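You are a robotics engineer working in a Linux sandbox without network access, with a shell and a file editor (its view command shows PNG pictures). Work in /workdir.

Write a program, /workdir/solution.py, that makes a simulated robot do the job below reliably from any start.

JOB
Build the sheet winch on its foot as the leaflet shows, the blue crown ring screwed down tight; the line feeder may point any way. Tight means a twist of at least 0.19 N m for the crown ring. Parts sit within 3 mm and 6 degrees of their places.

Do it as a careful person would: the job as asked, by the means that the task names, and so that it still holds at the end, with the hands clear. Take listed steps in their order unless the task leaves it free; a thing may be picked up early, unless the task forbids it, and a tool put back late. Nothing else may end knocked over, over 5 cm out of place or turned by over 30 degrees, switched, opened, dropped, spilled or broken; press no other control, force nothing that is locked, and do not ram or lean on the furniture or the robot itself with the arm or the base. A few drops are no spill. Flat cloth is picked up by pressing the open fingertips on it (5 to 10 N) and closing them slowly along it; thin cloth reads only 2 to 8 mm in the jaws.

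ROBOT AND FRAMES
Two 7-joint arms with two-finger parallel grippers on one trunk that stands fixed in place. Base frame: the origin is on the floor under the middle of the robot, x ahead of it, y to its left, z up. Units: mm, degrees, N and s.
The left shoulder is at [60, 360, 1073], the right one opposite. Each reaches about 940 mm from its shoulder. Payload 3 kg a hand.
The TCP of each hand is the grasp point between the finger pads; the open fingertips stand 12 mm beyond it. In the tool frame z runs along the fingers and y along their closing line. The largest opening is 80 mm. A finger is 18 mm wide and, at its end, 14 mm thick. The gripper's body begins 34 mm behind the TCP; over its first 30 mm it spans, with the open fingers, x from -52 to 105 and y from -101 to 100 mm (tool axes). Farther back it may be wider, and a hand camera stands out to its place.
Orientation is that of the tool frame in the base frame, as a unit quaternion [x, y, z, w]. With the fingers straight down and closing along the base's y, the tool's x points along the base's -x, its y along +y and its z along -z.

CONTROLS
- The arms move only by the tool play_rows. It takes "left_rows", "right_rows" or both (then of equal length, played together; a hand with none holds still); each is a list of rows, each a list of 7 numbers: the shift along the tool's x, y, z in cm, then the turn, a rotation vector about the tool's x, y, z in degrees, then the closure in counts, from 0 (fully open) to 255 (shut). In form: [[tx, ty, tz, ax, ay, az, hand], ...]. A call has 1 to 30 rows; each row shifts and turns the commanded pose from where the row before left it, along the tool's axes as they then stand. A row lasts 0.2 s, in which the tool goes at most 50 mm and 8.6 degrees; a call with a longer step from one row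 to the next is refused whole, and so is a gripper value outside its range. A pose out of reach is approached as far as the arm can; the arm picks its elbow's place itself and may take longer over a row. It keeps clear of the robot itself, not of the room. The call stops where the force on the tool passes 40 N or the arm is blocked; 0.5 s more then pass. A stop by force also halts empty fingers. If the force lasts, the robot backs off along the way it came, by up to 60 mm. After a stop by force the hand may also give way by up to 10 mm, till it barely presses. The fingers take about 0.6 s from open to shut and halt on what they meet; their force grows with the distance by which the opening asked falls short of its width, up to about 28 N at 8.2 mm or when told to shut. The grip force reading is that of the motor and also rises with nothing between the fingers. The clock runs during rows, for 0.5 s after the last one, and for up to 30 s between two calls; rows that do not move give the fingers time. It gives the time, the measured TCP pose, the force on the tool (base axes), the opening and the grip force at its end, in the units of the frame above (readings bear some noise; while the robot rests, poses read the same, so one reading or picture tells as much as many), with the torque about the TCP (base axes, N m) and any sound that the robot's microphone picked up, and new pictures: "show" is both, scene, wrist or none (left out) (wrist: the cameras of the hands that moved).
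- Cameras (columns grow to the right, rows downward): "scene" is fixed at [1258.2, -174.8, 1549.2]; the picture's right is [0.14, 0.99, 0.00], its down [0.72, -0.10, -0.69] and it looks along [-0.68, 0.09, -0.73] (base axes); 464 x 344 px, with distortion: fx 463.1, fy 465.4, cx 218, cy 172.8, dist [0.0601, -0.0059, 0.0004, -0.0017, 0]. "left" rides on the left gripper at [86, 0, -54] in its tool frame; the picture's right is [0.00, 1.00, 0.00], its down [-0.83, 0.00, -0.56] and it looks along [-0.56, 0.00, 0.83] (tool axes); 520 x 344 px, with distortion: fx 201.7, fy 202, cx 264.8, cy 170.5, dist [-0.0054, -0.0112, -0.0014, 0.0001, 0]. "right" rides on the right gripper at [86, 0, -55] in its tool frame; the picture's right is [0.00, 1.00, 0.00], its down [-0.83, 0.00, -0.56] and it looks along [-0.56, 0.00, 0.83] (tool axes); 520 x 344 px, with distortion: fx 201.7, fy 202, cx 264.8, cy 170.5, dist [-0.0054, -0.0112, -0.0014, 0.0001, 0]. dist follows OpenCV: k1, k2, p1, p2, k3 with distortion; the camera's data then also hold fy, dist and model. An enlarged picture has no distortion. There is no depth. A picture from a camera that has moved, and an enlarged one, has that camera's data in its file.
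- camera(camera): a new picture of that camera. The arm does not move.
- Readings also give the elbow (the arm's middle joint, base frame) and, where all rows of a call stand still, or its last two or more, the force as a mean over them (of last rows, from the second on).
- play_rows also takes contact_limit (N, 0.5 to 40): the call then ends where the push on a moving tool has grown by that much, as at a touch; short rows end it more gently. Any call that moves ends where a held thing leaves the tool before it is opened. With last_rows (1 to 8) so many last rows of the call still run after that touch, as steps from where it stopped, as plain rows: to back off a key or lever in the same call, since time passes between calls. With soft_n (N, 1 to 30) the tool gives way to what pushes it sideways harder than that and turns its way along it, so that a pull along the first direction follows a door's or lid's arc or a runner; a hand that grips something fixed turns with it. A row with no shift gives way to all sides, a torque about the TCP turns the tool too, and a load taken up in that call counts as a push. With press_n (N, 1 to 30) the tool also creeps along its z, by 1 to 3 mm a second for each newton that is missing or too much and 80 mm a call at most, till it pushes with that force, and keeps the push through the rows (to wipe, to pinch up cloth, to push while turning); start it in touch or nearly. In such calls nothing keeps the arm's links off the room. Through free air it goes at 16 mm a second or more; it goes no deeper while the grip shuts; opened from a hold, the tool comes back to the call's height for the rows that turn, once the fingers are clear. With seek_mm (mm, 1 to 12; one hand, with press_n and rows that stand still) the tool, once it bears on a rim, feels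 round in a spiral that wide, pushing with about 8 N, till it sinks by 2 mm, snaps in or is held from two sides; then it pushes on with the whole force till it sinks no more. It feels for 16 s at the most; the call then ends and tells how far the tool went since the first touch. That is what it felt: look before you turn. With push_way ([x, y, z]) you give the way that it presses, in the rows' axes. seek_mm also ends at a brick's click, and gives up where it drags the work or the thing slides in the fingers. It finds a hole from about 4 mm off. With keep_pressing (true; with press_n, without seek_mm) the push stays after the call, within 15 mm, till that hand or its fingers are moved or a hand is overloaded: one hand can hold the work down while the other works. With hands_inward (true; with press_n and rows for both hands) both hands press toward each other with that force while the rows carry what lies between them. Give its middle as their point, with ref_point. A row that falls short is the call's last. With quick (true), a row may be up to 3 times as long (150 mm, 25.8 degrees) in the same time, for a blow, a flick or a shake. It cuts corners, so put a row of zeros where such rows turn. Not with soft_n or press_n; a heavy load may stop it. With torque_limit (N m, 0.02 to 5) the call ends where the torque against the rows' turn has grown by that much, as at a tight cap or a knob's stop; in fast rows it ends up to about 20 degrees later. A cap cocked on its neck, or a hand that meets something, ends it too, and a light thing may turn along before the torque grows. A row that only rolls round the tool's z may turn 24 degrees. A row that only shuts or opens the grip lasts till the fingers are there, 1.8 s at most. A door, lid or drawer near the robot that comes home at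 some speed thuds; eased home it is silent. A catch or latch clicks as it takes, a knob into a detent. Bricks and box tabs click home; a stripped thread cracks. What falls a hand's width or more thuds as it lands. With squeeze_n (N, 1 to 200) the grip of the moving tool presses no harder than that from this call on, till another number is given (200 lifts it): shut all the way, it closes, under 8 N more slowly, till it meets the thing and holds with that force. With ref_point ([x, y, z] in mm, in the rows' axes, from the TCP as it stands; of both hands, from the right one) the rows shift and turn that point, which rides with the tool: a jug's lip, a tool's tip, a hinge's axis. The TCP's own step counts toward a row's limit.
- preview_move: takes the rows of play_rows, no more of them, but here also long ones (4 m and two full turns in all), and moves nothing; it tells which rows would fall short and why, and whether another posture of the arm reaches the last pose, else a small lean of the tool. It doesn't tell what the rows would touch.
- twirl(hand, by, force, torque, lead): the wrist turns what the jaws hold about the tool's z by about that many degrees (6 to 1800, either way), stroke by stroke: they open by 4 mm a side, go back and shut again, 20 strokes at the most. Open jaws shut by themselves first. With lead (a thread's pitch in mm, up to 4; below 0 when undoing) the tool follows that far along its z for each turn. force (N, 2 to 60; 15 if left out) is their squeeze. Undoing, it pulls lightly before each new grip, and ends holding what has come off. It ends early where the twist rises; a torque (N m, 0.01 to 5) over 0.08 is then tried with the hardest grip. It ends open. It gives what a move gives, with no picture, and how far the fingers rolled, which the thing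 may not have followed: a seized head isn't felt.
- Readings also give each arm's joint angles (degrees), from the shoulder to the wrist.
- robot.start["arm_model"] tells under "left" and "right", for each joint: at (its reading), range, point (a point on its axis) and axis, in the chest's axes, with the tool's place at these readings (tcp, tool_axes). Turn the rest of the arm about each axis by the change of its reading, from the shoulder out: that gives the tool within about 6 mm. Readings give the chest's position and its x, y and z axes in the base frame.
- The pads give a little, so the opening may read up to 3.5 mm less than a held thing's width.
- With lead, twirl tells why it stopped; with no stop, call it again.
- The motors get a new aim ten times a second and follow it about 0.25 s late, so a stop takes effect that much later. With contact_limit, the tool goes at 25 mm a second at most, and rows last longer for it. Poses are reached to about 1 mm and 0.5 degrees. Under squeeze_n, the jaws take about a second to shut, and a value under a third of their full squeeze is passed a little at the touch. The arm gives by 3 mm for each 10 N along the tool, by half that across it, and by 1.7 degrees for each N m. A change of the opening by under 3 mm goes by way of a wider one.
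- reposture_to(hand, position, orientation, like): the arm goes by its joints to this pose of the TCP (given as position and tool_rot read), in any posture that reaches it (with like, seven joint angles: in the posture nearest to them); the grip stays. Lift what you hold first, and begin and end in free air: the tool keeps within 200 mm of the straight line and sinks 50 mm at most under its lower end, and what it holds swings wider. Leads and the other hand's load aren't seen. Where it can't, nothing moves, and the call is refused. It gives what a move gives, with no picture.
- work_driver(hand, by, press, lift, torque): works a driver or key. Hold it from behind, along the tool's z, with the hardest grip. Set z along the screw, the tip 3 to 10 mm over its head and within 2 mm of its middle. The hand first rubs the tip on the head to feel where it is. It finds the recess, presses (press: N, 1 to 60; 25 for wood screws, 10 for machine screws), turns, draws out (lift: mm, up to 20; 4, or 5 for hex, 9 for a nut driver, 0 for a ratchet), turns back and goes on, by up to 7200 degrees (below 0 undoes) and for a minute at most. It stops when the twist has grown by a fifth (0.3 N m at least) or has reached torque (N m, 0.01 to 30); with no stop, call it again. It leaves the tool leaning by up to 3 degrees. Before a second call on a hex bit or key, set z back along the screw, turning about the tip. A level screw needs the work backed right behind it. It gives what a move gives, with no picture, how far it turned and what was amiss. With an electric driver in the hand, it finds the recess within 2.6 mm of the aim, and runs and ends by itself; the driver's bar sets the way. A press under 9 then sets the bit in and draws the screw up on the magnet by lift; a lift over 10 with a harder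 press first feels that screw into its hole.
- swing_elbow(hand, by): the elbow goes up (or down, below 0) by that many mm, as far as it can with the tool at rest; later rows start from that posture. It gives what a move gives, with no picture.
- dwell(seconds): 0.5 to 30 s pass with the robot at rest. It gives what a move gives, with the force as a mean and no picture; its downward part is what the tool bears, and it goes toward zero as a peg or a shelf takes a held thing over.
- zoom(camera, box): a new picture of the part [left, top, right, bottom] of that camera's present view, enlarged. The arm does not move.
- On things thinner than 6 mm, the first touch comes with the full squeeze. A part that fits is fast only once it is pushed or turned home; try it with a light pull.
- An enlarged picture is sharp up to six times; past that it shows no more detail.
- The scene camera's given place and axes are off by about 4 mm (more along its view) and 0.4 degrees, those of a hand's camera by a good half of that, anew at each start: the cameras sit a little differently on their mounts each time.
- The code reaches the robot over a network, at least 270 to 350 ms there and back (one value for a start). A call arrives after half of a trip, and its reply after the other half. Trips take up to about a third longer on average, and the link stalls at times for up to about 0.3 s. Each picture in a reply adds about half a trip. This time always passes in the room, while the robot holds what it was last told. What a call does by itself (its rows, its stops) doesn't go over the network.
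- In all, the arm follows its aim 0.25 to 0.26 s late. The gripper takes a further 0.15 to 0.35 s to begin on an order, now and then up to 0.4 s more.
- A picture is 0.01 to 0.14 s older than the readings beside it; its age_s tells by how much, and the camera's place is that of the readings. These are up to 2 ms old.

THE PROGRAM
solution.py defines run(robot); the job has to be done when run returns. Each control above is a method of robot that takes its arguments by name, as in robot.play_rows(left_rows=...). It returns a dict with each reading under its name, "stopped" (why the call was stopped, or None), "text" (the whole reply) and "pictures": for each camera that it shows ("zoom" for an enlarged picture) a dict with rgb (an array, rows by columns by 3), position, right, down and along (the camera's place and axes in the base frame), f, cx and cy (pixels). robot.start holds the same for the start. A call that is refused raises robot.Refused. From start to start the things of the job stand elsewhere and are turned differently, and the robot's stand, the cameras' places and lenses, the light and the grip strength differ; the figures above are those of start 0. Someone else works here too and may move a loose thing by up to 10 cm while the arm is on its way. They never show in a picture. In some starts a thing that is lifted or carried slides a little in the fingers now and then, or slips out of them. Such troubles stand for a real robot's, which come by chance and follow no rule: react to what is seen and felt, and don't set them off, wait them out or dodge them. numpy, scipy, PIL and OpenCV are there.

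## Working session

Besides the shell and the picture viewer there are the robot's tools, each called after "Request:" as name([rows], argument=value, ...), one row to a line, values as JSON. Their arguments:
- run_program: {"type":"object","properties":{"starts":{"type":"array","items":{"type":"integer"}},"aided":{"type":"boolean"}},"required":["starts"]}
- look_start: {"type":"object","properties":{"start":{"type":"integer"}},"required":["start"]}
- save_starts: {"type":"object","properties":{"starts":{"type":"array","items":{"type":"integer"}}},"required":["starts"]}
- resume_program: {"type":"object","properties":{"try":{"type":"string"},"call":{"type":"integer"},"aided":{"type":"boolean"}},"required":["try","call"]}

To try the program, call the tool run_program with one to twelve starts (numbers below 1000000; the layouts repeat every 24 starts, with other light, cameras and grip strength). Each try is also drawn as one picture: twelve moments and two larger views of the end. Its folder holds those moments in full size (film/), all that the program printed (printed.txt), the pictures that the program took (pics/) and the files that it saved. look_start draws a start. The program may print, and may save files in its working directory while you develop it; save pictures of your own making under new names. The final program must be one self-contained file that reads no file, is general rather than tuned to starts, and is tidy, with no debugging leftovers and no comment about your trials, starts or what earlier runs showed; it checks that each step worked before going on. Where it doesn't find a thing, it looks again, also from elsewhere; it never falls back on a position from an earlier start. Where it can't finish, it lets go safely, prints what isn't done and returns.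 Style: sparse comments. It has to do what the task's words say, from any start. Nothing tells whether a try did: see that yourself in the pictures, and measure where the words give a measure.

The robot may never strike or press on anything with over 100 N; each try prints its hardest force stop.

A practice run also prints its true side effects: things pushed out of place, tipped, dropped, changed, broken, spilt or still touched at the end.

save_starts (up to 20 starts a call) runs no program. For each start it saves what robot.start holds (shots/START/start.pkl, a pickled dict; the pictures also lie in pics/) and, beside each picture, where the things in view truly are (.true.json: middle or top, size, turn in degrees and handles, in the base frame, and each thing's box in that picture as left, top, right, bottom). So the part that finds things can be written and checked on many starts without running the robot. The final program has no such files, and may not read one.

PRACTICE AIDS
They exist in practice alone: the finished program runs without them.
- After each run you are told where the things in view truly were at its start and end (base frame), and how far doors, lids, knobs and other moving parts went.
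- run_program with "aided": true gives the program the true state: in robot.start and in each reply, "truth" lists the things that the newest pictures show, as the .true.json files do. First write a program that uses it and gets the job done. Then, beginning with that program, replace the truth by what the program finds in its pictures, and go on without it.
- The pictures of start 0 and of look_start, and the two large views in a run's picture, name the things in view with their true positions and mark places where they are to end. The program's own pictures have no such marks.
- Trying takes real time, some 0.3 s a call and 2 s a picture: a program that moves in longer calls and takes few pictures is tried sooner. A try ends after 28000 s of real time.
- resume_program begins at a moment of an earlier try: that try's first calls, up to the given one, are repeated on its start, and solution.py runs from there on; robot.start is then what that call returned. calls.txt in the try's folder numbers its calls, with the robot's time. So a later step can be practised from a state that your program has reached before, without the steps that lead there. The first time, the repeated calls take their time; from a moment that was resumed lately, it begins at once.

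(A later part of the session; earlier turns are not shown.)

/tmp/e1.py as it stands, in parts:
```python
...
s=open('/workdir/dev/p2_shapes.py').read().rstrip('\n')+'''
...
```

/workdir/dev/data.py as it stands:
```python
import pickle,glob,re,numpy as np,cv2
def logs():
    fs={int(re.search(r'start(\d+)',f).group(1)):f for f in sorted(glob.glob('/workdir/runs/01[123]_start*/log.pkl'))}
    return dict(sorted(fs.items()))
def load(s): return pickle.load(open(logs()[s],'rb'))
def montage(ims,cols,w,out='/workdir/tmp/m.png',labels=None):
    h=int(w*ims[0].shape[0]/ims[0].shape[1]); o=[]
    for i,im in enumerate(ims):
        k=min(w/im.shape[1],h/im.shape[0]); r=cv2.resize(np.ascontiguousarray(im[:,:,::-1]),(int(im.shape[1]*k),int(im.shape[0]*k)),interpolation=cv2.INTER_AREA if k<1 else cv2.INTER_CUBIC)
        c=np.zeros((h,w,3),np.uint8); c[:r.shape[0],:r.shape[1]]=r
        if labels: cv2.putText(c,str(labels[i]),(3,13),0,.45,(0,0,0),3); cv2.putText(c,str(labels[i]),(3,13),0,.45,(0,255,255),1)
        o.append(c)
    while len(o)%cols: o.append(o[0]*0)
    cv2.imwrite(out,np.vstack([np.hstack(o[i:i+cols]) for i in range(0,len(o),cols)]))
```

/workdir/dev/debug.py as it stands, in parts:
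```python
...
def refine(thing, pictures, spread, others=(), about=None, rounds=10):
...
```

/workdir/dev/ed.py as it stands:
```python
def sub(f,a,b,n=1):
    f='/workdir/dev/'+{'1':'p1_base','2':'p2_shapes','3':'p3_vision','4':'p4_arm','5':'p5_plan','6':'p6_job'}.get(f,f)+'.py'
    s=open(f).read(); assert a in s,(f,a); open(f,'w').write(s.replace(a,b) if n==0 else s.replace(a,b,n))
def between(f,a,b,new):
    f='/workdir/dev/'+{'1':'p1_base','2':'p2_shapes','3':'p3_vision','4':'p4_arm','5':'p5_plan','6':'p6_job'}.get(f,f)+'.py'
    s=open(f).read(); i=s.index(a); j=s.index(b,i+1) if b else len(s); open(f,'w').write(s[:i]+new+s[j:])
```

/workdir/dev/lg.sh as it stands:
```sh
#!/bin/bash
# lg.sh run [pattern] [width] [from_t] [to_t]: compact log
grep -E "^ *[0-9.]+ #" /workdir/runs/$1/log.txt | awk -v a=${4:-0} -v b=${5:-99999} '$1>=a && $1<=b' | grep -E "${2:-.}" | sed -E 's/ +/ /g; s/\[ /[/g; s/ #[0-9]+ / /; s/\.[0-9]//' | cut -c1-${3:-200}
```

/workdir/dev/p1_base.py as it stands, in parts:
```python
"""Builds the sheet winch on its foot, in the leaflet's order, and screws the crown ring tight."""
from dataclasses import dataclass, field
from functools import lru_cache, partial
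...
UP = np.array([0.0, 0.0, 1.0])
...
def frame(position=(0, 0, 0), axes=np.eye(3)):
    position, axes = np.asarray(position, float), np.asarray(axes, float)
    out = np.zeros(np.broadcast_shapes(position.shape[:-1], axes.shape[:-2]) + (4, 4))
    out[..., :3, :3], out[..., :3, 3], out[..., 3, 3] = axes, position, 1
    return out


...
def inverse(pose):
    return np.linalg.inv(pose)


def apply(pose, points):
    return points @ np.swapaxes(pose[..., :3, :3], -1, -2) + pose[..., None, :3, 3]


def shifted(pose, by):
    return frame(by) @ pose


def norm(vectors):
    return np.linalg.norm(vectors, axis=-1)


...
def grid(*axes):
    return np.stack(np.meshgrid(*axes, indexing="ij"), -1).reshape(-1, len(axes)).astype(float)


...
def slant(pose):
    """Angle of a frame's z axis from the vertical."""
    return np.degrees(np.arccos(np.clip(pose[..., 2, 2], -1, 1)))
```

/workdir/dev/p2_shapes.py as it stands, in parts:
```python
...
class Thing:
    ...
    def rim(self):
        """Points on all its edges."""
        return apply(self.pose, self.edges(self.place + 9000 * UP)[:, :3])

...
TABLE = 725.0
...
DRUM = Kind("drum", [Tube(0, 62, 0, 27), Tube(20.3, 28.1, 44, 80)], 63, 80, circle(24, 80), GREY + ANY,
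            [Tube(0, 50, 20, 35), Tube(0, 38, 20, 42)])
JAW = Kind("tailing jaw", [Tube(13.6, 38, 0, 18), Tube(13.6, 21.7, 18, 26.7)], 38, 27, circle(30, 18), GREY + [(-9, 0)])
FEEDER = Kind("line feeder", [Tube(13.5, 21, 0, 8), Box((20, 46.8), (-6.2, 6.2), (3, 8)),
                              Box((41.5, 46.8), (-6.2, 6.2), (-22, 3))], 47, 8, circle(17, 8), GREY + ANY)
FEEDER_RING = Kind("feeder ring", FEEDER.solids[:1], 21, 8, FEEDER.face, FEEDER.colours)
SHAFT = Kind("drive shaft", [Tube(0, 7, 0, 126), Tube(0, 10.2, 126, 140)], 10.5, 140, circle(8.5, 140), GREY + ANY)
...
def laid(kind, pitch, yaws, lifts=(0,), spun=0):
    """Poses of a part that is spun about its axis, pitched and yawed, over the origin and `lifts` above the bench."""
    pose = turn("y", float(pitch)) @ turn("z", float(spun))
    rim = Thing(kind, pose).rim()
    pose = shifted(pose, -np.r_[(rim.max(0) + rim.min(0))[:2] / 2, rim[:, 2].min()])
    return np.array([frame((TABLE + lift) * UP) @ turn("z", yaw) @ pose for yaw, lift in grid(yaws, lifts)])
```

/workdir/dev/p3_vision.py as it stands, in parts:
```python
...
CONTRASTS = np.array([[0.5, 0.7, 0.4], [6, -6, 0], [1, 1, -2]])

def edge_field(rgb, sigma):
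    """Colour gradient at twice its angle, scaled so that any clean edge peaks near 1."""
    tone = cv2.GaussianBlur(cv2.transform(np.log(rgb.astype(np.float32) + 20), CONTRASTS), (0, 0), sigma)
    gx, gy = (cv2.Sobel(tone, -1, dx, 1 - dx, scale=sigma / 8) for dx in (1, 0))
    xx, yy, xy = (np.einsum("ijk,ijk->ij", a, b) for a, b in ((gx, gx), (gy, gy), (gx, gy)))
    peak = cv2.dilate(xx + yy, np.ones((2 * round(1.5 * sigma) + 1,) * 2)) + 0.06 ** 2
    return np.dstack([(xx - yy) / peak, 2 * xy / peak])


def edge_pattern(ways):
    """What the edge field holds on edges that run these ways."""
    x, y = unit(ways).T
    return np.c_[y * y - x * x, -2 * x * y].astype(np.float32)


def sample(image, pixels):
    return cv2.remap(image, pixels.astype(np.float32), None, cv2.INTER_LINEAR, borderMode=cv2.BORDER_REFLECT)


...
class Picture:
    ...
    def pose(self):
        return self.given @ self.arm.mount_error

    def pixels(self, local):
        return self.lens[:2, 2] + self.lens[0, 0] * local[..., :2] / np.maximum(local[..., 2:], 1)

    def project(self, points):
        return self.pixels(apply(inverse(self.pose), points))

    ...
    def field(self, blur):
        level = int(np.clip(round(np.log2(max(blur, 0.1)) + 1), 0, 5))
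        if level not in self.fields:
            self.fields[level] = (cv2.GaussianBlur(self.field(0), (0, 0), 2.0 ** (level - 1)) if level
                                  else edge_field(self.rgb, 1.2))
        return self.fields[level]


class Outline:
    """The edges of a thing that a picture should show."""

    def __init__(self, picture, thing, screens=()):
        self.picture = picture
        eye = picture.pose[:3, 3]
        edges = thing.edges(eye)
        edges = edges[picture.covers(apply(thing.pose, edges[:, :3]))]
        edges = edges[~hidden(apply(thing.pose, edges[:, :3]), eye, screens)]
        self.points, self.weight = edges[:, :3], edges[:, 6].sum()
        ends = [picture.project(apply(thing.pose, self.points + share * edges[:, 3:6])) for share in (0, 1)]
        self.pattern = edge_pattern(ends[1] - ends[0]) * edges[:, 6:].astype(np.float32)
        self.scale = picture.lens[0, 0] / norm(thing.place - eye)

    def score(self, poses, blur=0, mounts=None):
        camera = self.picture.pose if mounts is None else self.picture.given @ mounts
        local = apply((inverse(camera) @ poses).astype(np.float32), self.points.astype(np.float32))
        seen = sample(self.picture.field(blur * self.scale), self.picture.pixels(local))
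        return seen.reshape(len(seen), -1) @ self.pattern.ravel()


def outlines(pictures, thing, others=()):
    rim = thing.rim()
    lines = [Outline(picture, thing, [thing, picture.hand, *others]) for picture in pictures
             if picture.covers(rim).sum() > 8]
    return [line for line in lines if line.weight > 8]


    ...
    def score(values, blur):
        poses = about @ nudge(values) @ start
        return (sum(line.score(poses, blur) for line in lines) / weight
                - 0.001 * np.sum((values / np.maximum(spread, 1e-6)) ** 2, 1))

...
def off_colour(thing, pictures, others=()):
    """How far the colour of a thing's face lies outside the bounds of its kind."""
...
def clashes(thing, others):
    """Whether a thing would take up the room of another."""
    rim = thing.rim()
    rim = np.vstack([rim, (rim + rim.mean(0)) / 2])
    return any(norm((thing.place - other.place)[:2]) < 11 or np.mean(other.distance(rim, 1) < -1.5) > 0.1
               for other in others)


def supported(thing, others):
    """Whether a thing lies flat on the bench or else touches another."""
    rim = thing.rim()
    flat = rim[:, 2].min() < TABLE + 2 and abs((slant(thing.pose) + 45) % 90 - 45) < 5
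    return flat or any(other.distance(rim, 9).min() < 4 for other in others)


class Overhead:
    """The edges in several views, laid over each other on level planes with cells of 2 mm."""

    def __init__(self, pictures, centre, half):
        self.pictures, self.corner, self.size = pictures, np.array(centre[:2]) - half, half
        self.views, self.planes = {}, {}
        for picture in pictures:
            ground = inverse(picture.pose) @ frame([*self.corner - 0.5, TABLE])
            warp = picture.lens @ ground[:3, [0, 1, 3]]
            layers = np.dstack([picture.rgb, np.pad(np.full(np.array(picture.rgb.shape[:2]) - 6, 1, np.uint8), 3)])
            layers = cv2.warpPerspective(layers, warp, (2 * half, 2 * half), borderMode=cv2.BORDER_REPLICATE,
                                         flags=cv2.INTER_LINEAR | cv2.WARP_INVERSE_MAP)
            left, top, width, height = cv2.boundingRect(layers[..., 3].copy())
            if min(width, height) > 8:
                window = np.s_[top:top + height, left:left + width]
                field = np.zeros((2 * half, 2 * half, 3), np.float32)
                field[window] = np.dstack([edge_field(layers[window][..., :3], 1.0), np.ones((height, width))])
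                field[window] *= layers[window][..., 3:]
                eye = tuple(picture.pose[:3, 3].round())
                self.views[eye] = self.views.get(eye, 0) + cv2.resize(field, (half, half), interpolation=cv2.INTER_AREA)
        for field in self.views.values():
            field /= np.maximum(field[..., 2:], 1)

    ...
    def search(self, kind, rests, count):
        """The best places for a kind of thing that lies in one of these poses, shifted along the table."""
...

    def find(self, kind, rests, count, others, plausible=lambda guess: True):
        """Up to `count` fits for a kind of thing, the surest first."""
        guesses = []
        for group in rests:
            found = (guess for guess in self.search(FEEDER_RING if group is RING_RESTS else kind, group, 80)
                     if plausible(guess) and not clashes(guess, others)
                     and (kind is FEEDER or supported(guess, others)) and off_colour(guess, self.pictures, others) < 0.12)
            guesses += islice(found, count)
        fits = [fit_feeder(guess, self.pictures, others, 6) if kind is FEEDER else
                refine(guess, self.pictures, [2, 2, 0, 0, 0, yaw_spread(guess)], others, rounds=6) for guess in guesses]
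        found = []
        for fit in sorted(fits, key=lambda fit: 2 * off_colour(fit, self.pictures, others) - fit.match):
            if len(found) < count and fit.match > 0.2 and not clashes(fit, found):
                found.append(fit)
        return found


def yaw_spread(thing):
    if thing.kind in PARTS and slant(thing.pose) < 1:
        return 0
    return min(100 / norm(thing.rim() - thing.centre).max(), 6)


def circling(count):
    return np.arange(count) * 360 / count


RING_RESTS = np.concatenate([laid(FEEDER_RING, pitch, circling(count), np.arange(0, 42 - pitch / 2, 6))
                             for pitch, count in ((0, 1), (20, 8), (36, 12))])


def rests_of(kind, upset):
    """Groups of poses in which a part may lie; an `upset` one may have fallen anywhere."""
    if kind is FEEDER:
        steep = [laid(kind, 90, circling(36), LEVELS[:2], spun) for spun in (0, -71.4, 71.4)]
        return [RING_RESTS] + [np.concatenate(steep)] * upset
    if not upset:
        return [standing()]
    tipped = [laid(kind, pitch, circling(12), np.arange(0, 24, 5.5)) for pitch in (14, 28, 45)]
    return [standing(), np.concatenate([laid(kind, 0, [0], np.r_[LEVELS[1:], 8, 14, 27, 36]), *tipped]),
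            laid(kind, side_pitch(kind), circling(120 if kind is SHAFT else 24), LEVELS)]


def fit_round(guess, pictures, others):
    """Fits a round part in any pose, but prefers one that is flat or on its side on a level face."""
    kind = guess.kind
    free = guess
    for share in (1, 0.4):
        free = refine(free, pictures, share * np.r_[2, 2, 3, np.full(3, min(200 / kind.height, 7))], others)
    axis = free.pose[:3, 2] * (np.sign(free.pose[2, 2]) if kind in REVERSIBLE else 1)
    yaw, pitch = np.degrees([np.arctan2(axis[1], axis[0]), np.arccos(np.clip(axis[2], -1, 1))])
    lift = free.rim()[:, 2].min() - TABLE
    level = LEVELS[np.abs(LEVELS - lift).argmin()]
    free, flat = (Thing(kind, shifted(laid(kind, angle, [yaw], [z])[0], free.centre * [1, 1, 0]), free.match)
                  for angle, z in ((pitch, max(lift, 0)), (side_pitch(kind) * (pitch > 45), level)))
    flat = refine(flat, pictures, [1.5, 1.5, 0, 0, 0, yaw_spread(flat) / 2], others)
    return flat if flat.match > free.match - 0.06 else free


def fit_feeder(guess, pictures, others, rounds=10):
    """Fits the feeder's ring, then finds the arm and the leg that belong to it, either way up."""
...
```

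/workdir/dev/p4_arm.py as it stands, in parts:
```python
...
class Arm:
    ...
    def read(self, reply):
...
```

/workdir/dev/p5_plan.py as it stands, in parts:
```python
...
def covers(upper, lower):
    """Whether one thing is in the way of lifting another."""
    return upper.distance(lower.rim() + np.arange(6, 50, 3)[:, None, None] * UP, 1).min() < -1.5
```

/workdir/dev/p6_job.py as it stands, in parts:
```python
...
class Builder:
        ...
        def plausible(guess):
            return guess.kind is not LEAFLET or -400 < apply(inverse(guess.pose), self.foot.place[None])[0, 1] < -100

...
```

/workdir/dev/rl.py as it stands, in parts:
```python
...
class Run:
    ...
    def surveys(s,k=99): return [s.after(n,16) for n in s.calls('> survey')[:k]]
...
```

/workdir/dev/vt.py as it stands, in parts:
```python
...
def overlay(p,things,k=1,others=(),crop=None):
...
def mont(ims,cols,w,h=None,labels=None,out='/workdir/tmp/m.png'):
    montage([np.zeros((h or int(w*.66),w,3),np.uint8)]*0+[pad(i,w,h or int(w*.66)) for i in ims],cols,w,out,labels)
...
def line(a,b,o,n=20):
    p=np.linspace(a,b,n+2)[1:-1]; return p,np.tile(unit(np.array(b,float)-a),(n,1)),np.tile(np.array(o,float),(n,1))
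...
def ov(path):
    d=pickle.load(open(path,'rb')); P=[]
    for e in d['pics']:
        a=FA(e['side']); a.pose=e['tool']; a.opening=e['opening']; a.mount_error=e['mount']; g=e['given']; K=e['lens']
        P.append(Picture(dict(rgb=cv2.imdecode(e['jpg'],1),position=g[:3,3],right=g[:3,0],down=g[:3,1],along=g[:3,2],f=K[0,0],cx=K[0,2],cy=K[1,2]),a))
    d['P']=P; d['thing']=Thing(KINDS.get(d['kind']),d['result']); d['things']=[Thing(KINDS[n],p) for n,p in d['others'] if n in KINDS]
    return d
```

View /workdir/tmp/m.png

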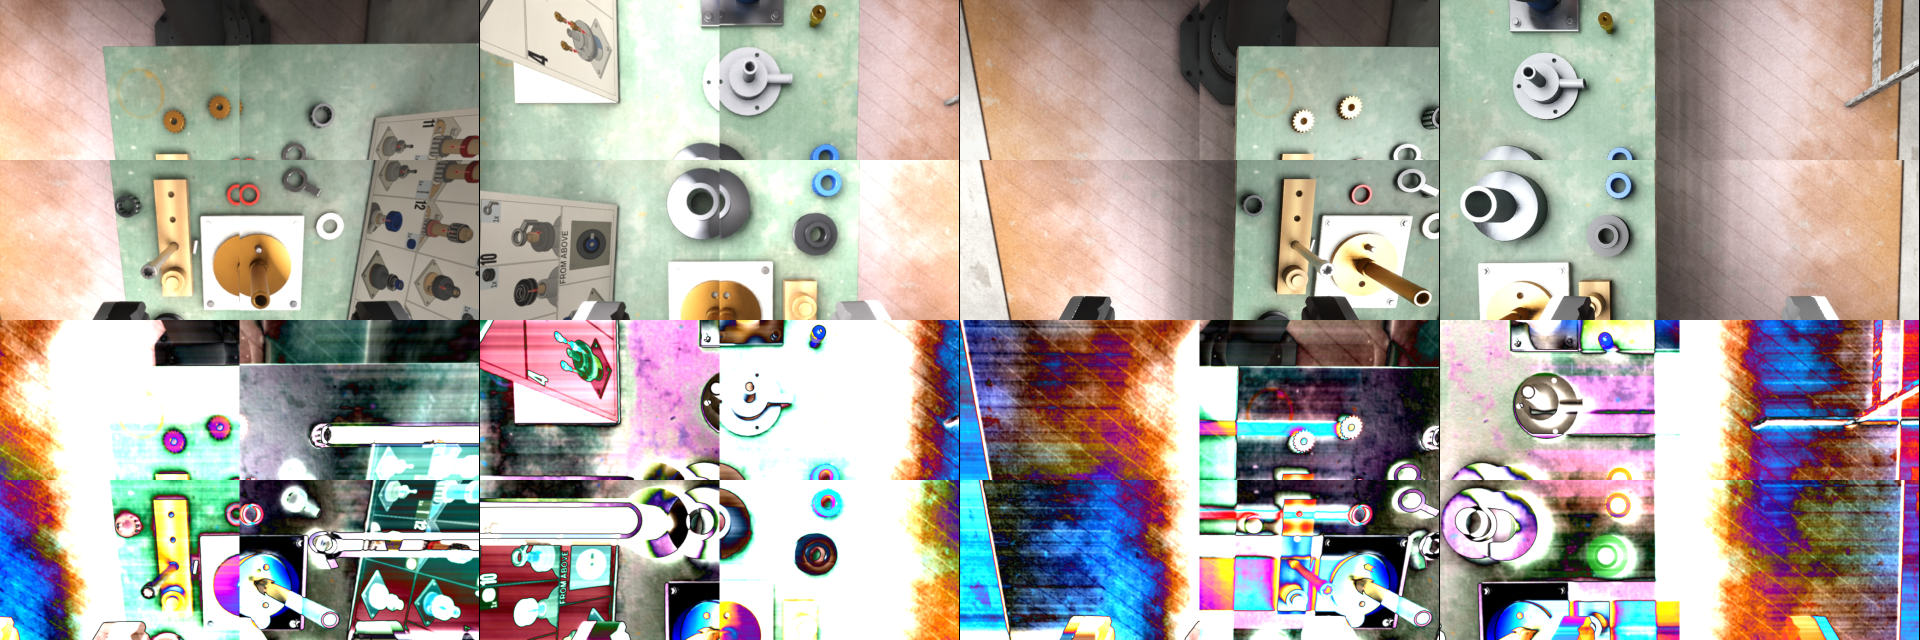

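```bash
cd /workdir; cat > dev/t27.py <<'E'
exec(open('/workdir/dev/rl.py').read())
def ground(p): return p.lens@(inverse(p.pose)@frame(TABLE*UP))[:3,[0,1,3]]
def novelty(now,before):
    old=cv2.warpPerspective(before.rgb,ground(before)@inverse(ground(now)),now.rgb.shape[1::-1],flags=cv2.INTER_LINEAR|cv2.WARP_INVERSE_MAP,borderMode=cv2.BORDER_REPLICATE)
    g=[]
    for im in (now.rgb,old):
        tone=cv2.GaussianBlur(cv2.transform(np.log(im.astype(np.float32)+20),CONTRASTS),(0,0),1.2)
        g.append(np.dstack([cv2.Sobel(tone,-1,dx,1-dx,scale=1.2/8) for dx in(1,0)]))
    n=[norm(x) for x in g]
    new=np.clip(n[0]-1.5*cv2.dilate(n[1],np.ones((3,3))),0,None)
    return old,new/(new+.05)
R=Run(sys.argv[1]); S=R.surveys(5); print(len(S))
a,b=S[0],S[4]
ims=[];d=[]
for q in b:
    p=min(a,key=lambda p:norm(p.pose[:3,3]-q.pose[:3,3])+np.abs(p.lens-q.lens).sum())
    print((p.pose-q.pose)[:3,3].round(1),end='')
    old,new=novelty(q,p)
    ims.append(q.rgb); d.append(np.dstack([(255*new).astype(np.uint8)]*3))
def tile(L): return [np.hstack([np.vstack(L[i:i+2]),np.vstack(L[i+2:i+4])]) for i in range(0,16,4)]
mont(tile(ims)+tile(d),4,480,320)
E
python dev/t27.py 021_start6
```

```text
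5
[ 0.2 -0.9  0.1][ 0.1 -0.8  0.2][ 0.2 -0.8  0.2][ 0.2 -0.8  0.2][-0.2 -0.3  0.2][-0.2 -0.3  0.2][-0.2 -0.3  0.2][-0.2 -0.3  0.2][-0.7 -0.8  0.4][-0.7 -0.6  0.3][-0.7 -0.6  0.2][-0.7 -0.6  0.4][-0.9 -0.5  0. ][-0.9 -0.4  0.1][-0.9 -0.4  0. ][-0.9 -0.4  0. ]
```

View /workdir/tmp/m.png

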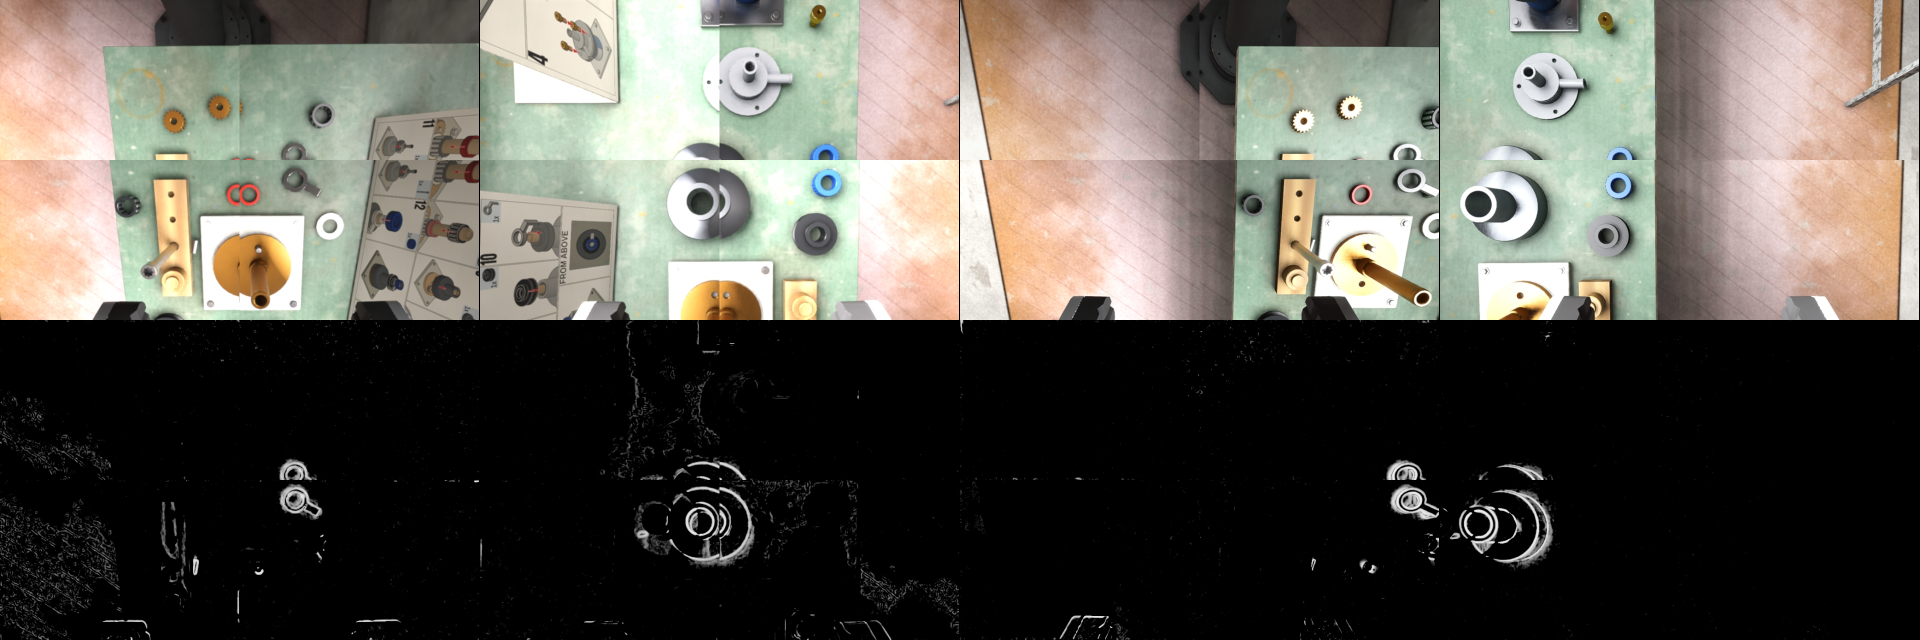

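```bash
cd /workdir; cp -r dev/p*.py dev/old/ 2>/dev/null; mkdir -p dev/v2 && cp dev/p*.py dev/v2/; cat > /tmp/e.py <<'E'
exec(open('/workdir/dev/ed.py').read())
sub('1','from dataclasses import','from copy import copy\nfrom dataclasses import')
between('3','def edge_field','def edge_pattern','''def gradients(rgb, sigma):
    """Products of the colour gradient's x and y, summed over the contrasts."""
    tone = cv2.GaussianBlur(cv2.transform(np.log(rgb.astype(np.float32) + 20), CONTRASTS), (0, 0), sigma)
    gx, gy = (cv2.Sobel(tone, -1, dx, 1 - dx, scale=sigma / 8) for dx in (1, 0))
    return [np.einsum("ijk,ijk->ij", a, b) for a, b in ((gx, gx), (gy, gy), (gx, gy))]


def edge_field(rgb, sigma):
    """Colour gradient at twice its angle, scaled so that any clean edge peaks near 1."""
    xx, yy, xy = gradients(rgb, sigma)
    peak = cv2.dilate(xx + yy, np.ones((2 * round(1.5 * sigma) + 1,) * 2)) + 0.06 ** 2
    return np.dstack([(xx - yy) / peak, 2 * xy / peak])


''')
sub('3','''        return self.fields[level]

''','''        return self.fields[level]

    def ground(self, origin=(0, 0)):
        """The map from millimetres on the bench to pixels."""
        return self.lens @ (inverse(self.pose) @ frame([*origin, TABLE]))[:3, [0, 1, 3]]

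    def news(self, earlier):
        """A copy that keeps only the edges which an earlier picture from the same place lacks."""
        old = cv2.warpPerspective(earlier.rgb, earlier.ground() @ inverse(self.ground()), self.rgb.shape[1::-1],
                                  flags=cv2.INTER_LINEAR | cv2.WARP_INVERSE_MAP, borderMode=cv2.BORDER_REPLICATE)
        now, then = (np.sqrt(sum(gradients(rgb, 1.2)[:2])) for rgb in (self.rgb, old))
        gain = np.maximum(now - 1.5 * cv2.dilate(then, np.ones((3, 3))), 0)[..., None]
        news = copy(self)
        news.fields = {0: self.field(0) * gain / (gain + 0.03)}
        return news

''')
sub('3','''            ground = inverse(picture.pose) @ frame([*self.corner - 0.5, TABLE])
            warp = picture.lens @ ground[:3, [0, 1, 3]]
''','''            warp = picture.ground(self.corner - 0.5)
''')
between('3','    def find(self, kind, rests','def yaw_spread','''    def find(self, kind, rests, count, others, plausible=lambda guess: True):
        """Up to `count` fits for a kind of thing, the surest first."""
        guesses = (guess for guess in self.search(FEEDER_RING if kind is FEEDER else kind, rests, 80)
                   if plausible(guess) and not clashes(Thing(guess.kind, shifted(guess.pose, 8 * UP * (kind is FEEDER))), others)
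                   and off_colour(guess, self.pictures, others) < 0.12)
        fits = [fit_feeder(guess, self.pictures, others, 6) if kind is FEEDER else
                refine(guess, self.pictures, [2, 2, 0, 0, 0, yaw_spread(guess)], others, rounds=6)
                for guess in islice(guesses, count)]
        found = []
        for fit in sorted(fits, key=lambda fit: 2 * off_colour(fit, self.pictures, others) - fit.match):
            if fit.match > 0.2 and not clashes(fit, found):
                found.append(fit)
        return found


def changed_spots(news, centre, explained):
    """Places on the bench with new edges that these things do not account for, the plainest first."""
    steps = np.arange(-480, 481, 4)
    spots = grid(steps, steps, [TABLE + 12]).reshape(len(steps), -1, 3) + centre * [1, 1, 0]
    total = np.zeros(spots.shape[:2], np.float32)
    for picture in news:
        edges = norm(picture.field(0))
        hulls = [apply(thing.pose, solid.edges(9000 * UP)[:, :3]) for thing in (picture.hand, *explained) for solid in thing.kind.solids]
        for hull in hulls:
            hull = cv2.convexHull(picture.project(hull).astype(np.int32))
            cv2.fillConvexPoly(edges, hull, 0)
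            cv2.polylines(edges, [hull], True, 0, 12)
        total += sample(cv2.GaussianBlur(edges, (0, 0), 8), picture.project(spots)) * picture.covers(spots)
    peaks = (total == cv2.dilate(total, np.ones((15, 15)))) & (total > 0.02)
    return spots[peaks][np.argsort(-total[peaks])], np.sort(total[peaks])[::-1]


def hunt(kind, spot, pictures, others):
    """Fits for a part that may lie any way near a spot."""
    shape = FEEDER_RING if kind is FEEDER else kind
    size = np.hypot(shape.radius, shape.height / 2)
    step, reach = np.clip(size / 12, 2.5, 5), 16 + 0.8 * size
    angle = np.clip(400 / size, 6, 15)
    offsets = grid(np.arange(-reach, reach, step), np.arange(-reach, reach, step), np.arange(0, 36, 7)) + spot * [1, 1, 0]
    pitches = {SHAFT: (62, 71, 80, 88.5), DRUM: range(0, 181, 12), JAW: range(0, 181, 15)}.get(kind, range(0, 91, 15))
    guesses = []
    for pitch in pitches:
        for rest in laid(shape, pitch, circling(1 + int(360 / angle * np.sin(np.radians(pitch))))):
            lines, poses = outlines(pictures, Thing(shape, shifted(rest, spot * [1, 1, 0]))), shifted(rest, offsets)
            scores = sum((line.score(poses, 0.6 * step) for line in lines), np.zeros(len(poses)))
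            guesses.append(Thing(shape, poses[scores.argmax()], scores.max() / sum([line.weight for line in lines], 1)))
    guesses.sort(key=lambda guess: -guess.match)
    return [(fit_feeder if kind is FEEDER else fit_round)(guess, pictures, others) for guess in guesses[:6]]


''')
between('3','def rests_of','def fit_round','')
between('3','def supported','class Overhead','')
E
python /tmp/e.py; cat > dev/t28.py <<'E'
exec(open('/workdir/dev/rl.py').read())
R=Run(sys.argv[1]); S=R.surveys(5); a,b=S[0],S[4]
t0=time.time()
news=[q.news(min(a,key=lambda p:norm(p.pose[:3,3]-q.pose[:3,3])+np.abs(p.lens-q.lens).sum())) for q in b]
sp,v=changed_spots(news,R.foot.place,[]); print(np.c_[sp[:,:2],v][:10],time.time()-t0)
kind=globals()[sys.argv[2]]; at=np.array([float(x) for x in sys.argv[3:5]])
spot=sp[norm(sp[:,:2]-at).argmin()]
fits=hunt(kind,spot,news,[R.foot]); print(time.time()-t0)
for f in fits: print(f.centre,slant(f.pose).round(),round(f.match,2),round(off_colour(f,b,[R.foot]),2))
f=max(fits,key=lambda f:f.match)
mont([overlay(p,[f],4,crop=60) for p in b if p.covers(f.rim()).mean()>.5][:5],5,300,300,out='/workdir/tmp/m_%s.png'%sys.argv[1])
E
python dev/t28.py 021_start6 PIN 575 53; python dev/t28.py 021_start3 CAGE 427 -85;  bash dev/lg.sh 021_start5 '!!|> survey' 200 | head -30
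```

```text
[[449.   226.8    1.2 ]
 [865.   146.8    0.93]
 [749.   154.8    0.63]
 [805.   154.8    0.53]
 [781.   110.8    0.49]
 [813.   198.8    0.4 ]
 [569.    54.8    0.35]
 [789.   274.8    0.34]
 [581.   154.8    0.14]
 [653.   134.8    0.14]] 1.6598718166351318
8.600772380828857
[571.76  73.01 733.93] 82.0 0.28 0.0
[583.26  70.51 733.85] 83.0 0.26 0.0
[566.91  39.75 729.91] 90.0 0.17 0.34
[566.86  39.75 729.91] 90.0 0.17 0.34
[567.03  39.76 729.91] 90.0 0.17 0.34
[575.06  52.78 729.91] 90.0 0.18 0.0
[[ 422.7  -101.7     1.46]
 [ 622.7    38.3     0.74]
 [ 562.7    54.3     0.42]
 [ 650.7   134.3     0.19]
 [ 682.7  -141.7     0.17]
 [ 726.7   -61.7     0.13]
 [ 634.7  -181.7     0.13]
 [ 726.7  -205.7     0.12]
 [ 686.7   -73.7     0.12]
 [ 638.7  -137.7     0.11]] 1.8841965198516846
29.508596181869507
[427.15 -85.49 744.13] 90.0 0.34 0.0
[427.15 -85.49 744.13] 90.0 0.34 0.0
[427.14 -85.48 744.13] 90.0 0.34 0.0
[421.7  -80.16 751.93] 53.0 0.18 0.0
[427.07 -85.68 744.13] 90.0 0.34 0.0
[425.94 -88.41 736.  ] 0.0 0.16 0.03
 1 > survey 
 152 !! hover Trouble('the gear pin cannot reach its place as it is held') truth: feed[620, -8, 740] t180
 169 > survey 
 322 !! hover Trouble('the gear pin cannot reach its place as it is held') truth: pin[749, -47, 779] t1 feed[620, -8, 740] t180
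 338 > survey 
 484 !! hover Trouble('the gear pin cannot reach its place as it is held') truth: feed[620, -8, 740] t180
 501 > survey 
 704 !! hover Trouble('the gear pin cannot reach its place as it is held') truth: feed[620, -8, 740] t180
 721 > survey 
 889 !! hover Trouble('the gear pin cannot reach its place as it is held') truth: pin[751, -48, 775] t6 feed[620, -8, 740] t180
 893 !! free_hand Trouble('the right arm stopped: stopped in row 6 (right hand): the held thing left the tool; the commanded pose is now the measured one') truth: pin[721, -55, 752] t90 feed[620, -8, 
 907 > survey 
1083 !! make_way Trouble('no grip suits the gear pin') truth: pin[721, -55, 752] t90 feed[620, -8, 740] t180
1086 > survey 
1283 !! make_way Trouble('no grip suits the gear pin') truth: pin[721, -55, 752] t90 feed[620, -8, 740] t180
1286 > survey 
1432 !! make_way Trouble('no grip suits the gear pin') truth: pin[721, -55, 752] t90 feed[620, -8, 740] t180
1435 > survey 
1607 !! take Trouble('the fingers met something on their way to the gear pin') truth: pin[721, -54, 752] t90 feed[620, -8, 740] t180
1623 > survey 
1786 !! make_way Trouble('no grip suits the gear pin') truth: pin[721, -54, 752] t90 feed[620, -8, 740] t180
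1803 > survey 
1951 !! make_way Trouble('no grip suits the gear pin') truth: pin[721, -54, 752] t90 feed[620, -8, 740] t180
1968 > survey 
2115 !! advance Trouble('the gear pin is not in sight') truth: pin[721, -54, 752] t90 feed[620, -8, 740] t180
2134 > survey 
2256 !! take Trouble('the gear pin is not where it was') truth: pin[721, -54, 752] t90 feed[620, -8, 740] t180
2273 > survey 
2412 !! make_way Trouble('no grip suits the gear pin') truth: pin[721, -54, 752] t90 feed[620, -8, 740] t180
2428 > survey 
```

```bash
cd /workdir; bash dev/lg.sh 021_start5 '.' 170 118 170 | grep -v '^1[0-9]* · repos' | head -40
```

```text
 118 ~ ov001 line feeder@[623.4 -21.6 725.4] tilt1 m0.57 moved [0.1 -0.1 -0. ]
 118 ~ ov002 line feeder@[623.3 -21.7 733.4] tilt178 m0.60 moved [0. 0. -0.1]
 118 < study line feeder@[623.3 -21.7 733.4] tilt178 m0.60 cpu2
 118 < survey None cpu35
 118 seen leaf(966,45 t0 m66) bloc(573,-57 t0 m57) hous(710,-387 t0 m40) drum(822,-188 t0 m61) jaw(669,-207 t0 m57) ring(530,-249 t0 m66) spac(855,300 t0 m61) ring(663,14
 118 < recover None cpu35
 118 > advance 
 118 > take gear pin@[553.7 244.1 725. ] tilt0 m0.42, pick(right w10 play10 [548.6 243.1 750.9][-168. 0. 10.] c1) 
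 129 fingers 20 -> 20.1 [670.7 4.4 925. ][-165. -0. 4.] F [0.1 0.2 -0.4]
 133 ~ ov003 gear pin@[555.1 243.1 725. ] tilt0 m0.50 moved [1.4 -1. 0. ]
 136 creep to [550.1 242.1 770. ] err [1.7 0.1 -1. ] [-0. -0. 0.1] lag [0.4 0.2 -0.8] F [-0.1 -0.1 0.2]
 137 creep to [550.1 242.1 755.9] err [-0.6 0.2 0.7] [-0. -0. 0.1] lag [-0.2 0.4 -0.2] F [-0.4 0.5 -0.2]
 138 creep to [550.1 242.1 750.9] err [-0.3 -0.2 0.2] [0. -0. -0.4] lag [-0.5 0.1 -0. ] F [0.1 0.4 0.2]
 140 fingers 0 -> 9.1 [549.8 241.3 751. ][-168. 0. 10.] F [0. 0.2 0.1]
 142 > insert right, Goal 
 142 > hover right, Goal 
 152 > look_in_hand right 
 152 ~ ov004 gear pin@[749.7 -47. 770.5] tilt6 m0.37 moved [-1.4 1.5 5.9]
 152 < look_in_hand 6.67 cpu0
 152 !! hover Trouble('the gear pin cannot reach its place as it is held') truth: feed[620, -8, 740] t180
 152 > recover 
 152 > free_hand 
 162 > look_in_hand right 
 162 ~ ov005 gear pin@[599.3 -261.1 754.7] tilt1 m0.34 moved [-0.3 0.1 0.2]
 162 < look_in_hand 0.39 cpu0
 162 > set_down right, [600.7 -260.9 725. ][-40. 0. 180.] 
 165 creep to [604.7 -264.6 751.7] err [0.3 -0.2 0.2] [0. 0.1 0.1] lag [-0.7 -0.2 0. ] F [0.1 0.2 -0.5]
 166 · play_ r {'contact_limit': 3} p [604.8, -264.0, 751.6] F [1.0, 0.4, 0.1] o 9.2 STOP stopped in row 2 (right hand): the force stopped in row 2 (right hand): the forc
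 166 creep to [604.7 -264.6 739.7] err [0.3 -0.2 11.9] [-0.1 0.1 0.1] lag [0. 0. 0.] F [1. 0.4 0.1]
 168 fingers 19.2 -> 19.4 [605.1 -264.7 751.7][-40. -1. 3.] F [-0.1 -0.2 0.2]
 169 > survey 
```

```bash
cd /workdir; bash dev/lg.sh 021_start5 'ov.*gear pin.* 7[4-9]' 120 118 900 | head -20; cat > dev/t29.py <<'E'
exec(open('/workdir/dev/vt.py').read())
import glob
ims=[];lab=[]
for a in sys.argv[1:]:
    r,n=a.split(':'); d=ov('/workdir/runs/%s/ov%03d.pkl'%(r,int(n))); p=d['P'][0]; t=d['thing']; s=Thing(t.kind,d['start'])
    uv=p.project(np.vstack([s.rim(),t.rim()])); lo=np.maximum(uv.min(0)-25,0).astype(int); hi=(uv.max(0)+25).astype(int); k=3
    for th in ([],[s],[t]):
        ims.append(overlay(p,th,k)[k*lo[1]:k*hi[1],k*lo[0]:k*hi[0]]); lab.append(a)
mont(ims,6,300,330,lab)
E
python dev/t29.py 021_start5:4 021_start5:5 021_start2:4 021_start9:4
```

```text
 152 ~ ov004 gear pin@[749.7 -47. 770.5] tilt6 m0.37 moved [-1.4 1.5 5.9]
 152 !! hover Trouble('the gear pin cannot reach its place as it is held') truth: feed[620, -8, 740] t180
 162 ~ ov005 gear pin@[599.3 -261.1 754.7] tilt1 m0.34 moved [-0.3 0.1 0.2]
 322 ~ ov015 gear pin@[747.6 -46. 770.4] tilt6 m0.38 moved [-1.3 1.6 4.9]
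 322 !! hover Trouble('the gear pin cannot reach its place as it is held') truth: pin[749, -47, 779] t1 feed[620, -8, 74
 331 ~ ov016 gear pin@[600.2 -262. 755.8] tilt3 m0.34 moved [-0.2 0.8 0.4]
 484 ~ ov026 gear pin@[748.5 -46. 770.6] tilt7 m0.35 moved [-1.6 1.9 5.8]
 484 !! hover Trouble('the gear pin cannot reach its place as it is held') truth: feed[620, -8, 740] t180
 493 ~ ov027 gear pin@[579.8 -210.5 754.3] tilt1 m0.31 moved [0. 0.1 -0.2]
 631 ~ ov036 gear pin@[750.4 38. 747.7] tilt14 m0.18 moved [1.3 2.2 -0.2]
 631 ~ ov037 gear pin@[749.8 38.1 747.8] tilt15 m0.18 moved [-0.6 0.1 0.1]
 631 ~ ov038 gear pin@[754.3 43.4 746.7] tilt0 m0.16 moved [2.6 3. 0. ]
 704 ~ ov046 gear pin@[749.1 -47. 771.4] tilt0 m0.31 moved [-0.1 -0.2 5.5]
 704 !! hover Trouble('the gear pin cannot reach its place as it is held') truth: feed[620, -8, 740] t180
 714 ~ ov047 gear pin@[579. -209.7 751.3] tilt6 m0.33 moved [-1. 1. -3.8]
 874 ~ ov057 gear pin@[749.6 -47.7 768.5] tilt3 m0.36 moved [-1. 0.7 3.2]
 884 ~ ov058 gear pin@[749.3 -45.6 765.3] tilt4 m0.32 moved [-0.6 0.8 1. ]
 889 !! hover Trouble('the gear pin cannot reach its place as it is held') truth: pin[751, -48, 775] t6 feed[620, -8, 74
```

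View /workdir/tmp/m.png

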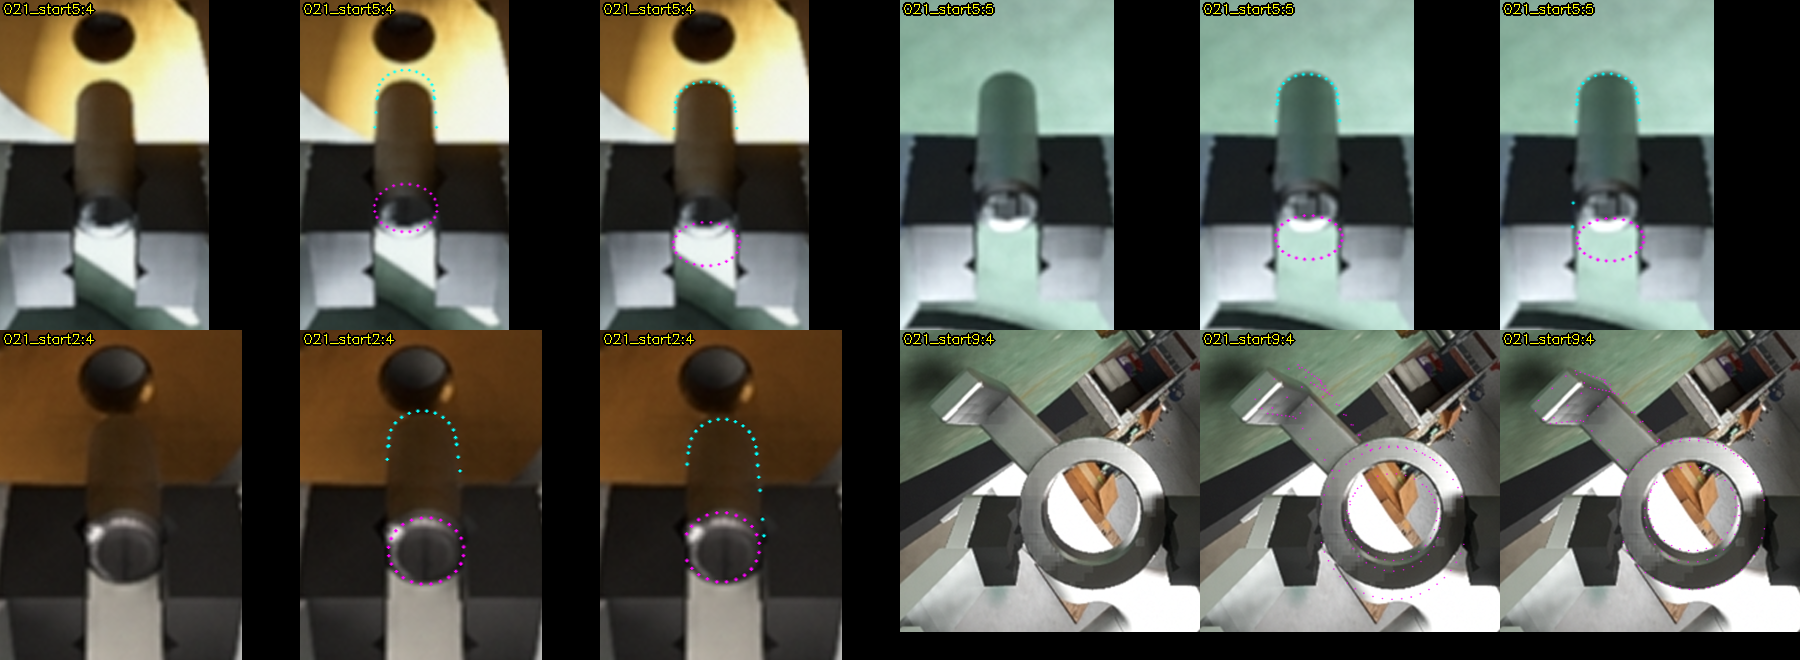

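```bash
cd /workdir; bash dev/lg.sh 021_start5 'ov.*gear pin@.7[12]' 120 900 2500 | head -8; bash dev/lg.sh 021_start6 'ov.*gear pin@.5[5-9][0-9][.0-9]* 5' 120 | head -5
```

```text
(no output)
```

```bash
cd /workdir; grep -E 'ov.*gear pin@\[ *7[0-3][0-9]\.[0-9]* +-[3-7]' runs/021_start5/log.txt | cut -c1-130 | head -8;  grep -E 'ov.*gear pin@\[ *5[5-9][0-9]\.[0-9]* +5' runs/021_start6/log.txt | cut -c1-130| head -5
```

```text
1560.2 #608     ~ ov121 gear pin@[ 710.2 -395.1  752.3] tilt12 m0.18 moved [5.  6.  3.3]
1560.2 #608     ~ ov122 gear pin@[ 708.7 -392.7  752.1] tilt7 m0.27 moved [-1.6  2.4 -0.2]
1560.2 #608     ~ ov123 gear pin@[ 713.2 -388.5  746.7] tilt0 m0.11 moved [4. 3. 0.]
```

```bash
cd /workdir; for r in 021_start2 021_start3 021_start5 021_start6 021_start9 021_start15; do echo -n "$r: "; grep -A4 '> take gear pin' runs/$r/log.txt | grep -oE 'ov[0-9]+ gear pin.*' | cut -c1-90 | head -3 | tr '\n' ';'; echo; done; grep -h -A3 '"gear pin"' shots/5/*scene.true.json | head -0; python - <<'E'
import json,glob
for f in glob.glob('/workdir/shots/5/**/*scene.true.json',recursive=True):
    d=json.load(open(f)); d=d if isinstance(d,list) else list(d.values())[0]
    for t in d:
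        if 'pin' in t['name']: print(t)
E
```

```text
021_start2: ov003 gear pin@[729.6 -43.3 725. ] tilt0 m0.55 moved [1.2 0.3 0. ];ov006 gear pin@[595.9 -67.8 725. ] tilt0 m0.42 moved [1.5 0.9 0. ];
021_start3: ov006 gear pin@[ 781.8 -130.9  725. ] tilt0 m0.56 moved [ 1.2 -0.5  0. ];ov009 gear pin@[648.9 140.5 725. ] tilt0 m0.51 moved [-0.   0.2  0. ];
021_start5: ov003 gear pin@[555.1 243.1 725. ] tilt0 m0.50 moved [ 1.4 -1.   0. ];ov014 gear pin@[ 603.5 -263.6  724.7] tilt0 m0.58 moved [-0.6 -0.2  0. ];ov025 gear pin@[ 603.6 -263.2  724.7] tilt0 m0.58 moved [0.1 0.1 0. ];
021_start6: ov007 gear pin@[473.7  85.5 725. ] tilt0 m0.59 moved [ 0.4 -1.3  0. ];ov010 gear pin@[339.1  37.5 725. ] tilt0 m0.48 moved [-0.5 -0.9  0. ];ov080 gear pin@[766.7  -9.6 747.5] tilt91 m0.07 moved [-0.2 -5.9  0. ];
021_start9: ov014 gear pin@[379.7 -32.8 724.7] tilt0 m0.49 moved [ 0.1 -0.1  0. ];ov017 gear pin@[574.1 -51.7 724.7] tilt0 m0.50 moved [0.3 2.2 0. ];ov028 gear pin@[431.4  14.1 724.7] tilt0 m0.54 moved [0.5 1.4 0. ];
021_start15: ov007 gear pin@[ 750.3 -142.8  725. ] tilt0 m0.55 moved [-0.3  0.5  0. ];ov010 gear pin@[ 829.3 -143.7  725. ] tilt0 m0.41 moved [0.8 1.  0. ];grep: shots/5/*scene.true.json: No such file or directory
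Traceback (most recent call last):
  File "<stdin>", line 4, in <module>
TypeError: 'float' object is not iterable
```

```bash
cd /workdir; python dev/t29.py 021_start5:3 021_start2:3 021_start3:6 021_start6:7 021_start9:17 021_start15:7; python - <<'E'
exec(open('/workdir/dev/vt.py').read())
for r,n in (('021_start5',3),('021_start2',3),('021_start3',6),('021_start6',7),('021_start9',17),('021_start15',7)):
    d=ov('/workdir/runs/%s/ov%03d.pkl'%(r,n)); t=d['thing']
    tr=[x for x in d['truth'] if 'pin' in x['name']]
    print(r,t.place,[(x['centre'],x.get('size')) for x in tr])
E
```

```text
021_start5 [555.11 243.12 725.  ] [([554.0, 244.0, 738.0], [10.0, 10.0, 27.0]), ([792.0, 139.0, 738.0], [10.0, 10.0, 27.0])]
021_start2 [729.56 -43.25 725.  ] [([729.0, -44.0, 738.0], [10.0, 10.0, 27.0]), ([595.0, -69.0, 738.0], [10.0, 10.0, 27.0])]
021_start3 [ 781.82 -130.94  725.  ] [([649.0, 140.0, 738.0], [10.0, 10.0, 27.0]), ([781.0, -131.0, 738.0], [10.0, 10.0, 27.0])]
021_start6 [473.69  85.47 725.  ] [([474.0, 86.0, 738.0], [10.0, 10.0, 27.0]), ([339.0, 37.0, 738.0], [10.0, 10.0, 27.0])]
021_start9 [574.14 -51.65 724.7 ] [([573.0, 50.0, 750.0], [10.0, 10.0, 27.0]), ([574.0, -54.0, 738.0], [10.0, 10.0, 27.0])]
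021_start15 [ 750.34 -142.8   725.  ] [([751.0, -142.0, 738.0], [10.0, 10.0, 27.0]), ([829.0, -143.0, 738.0], [10.0, 10.0, 27.0])]
```

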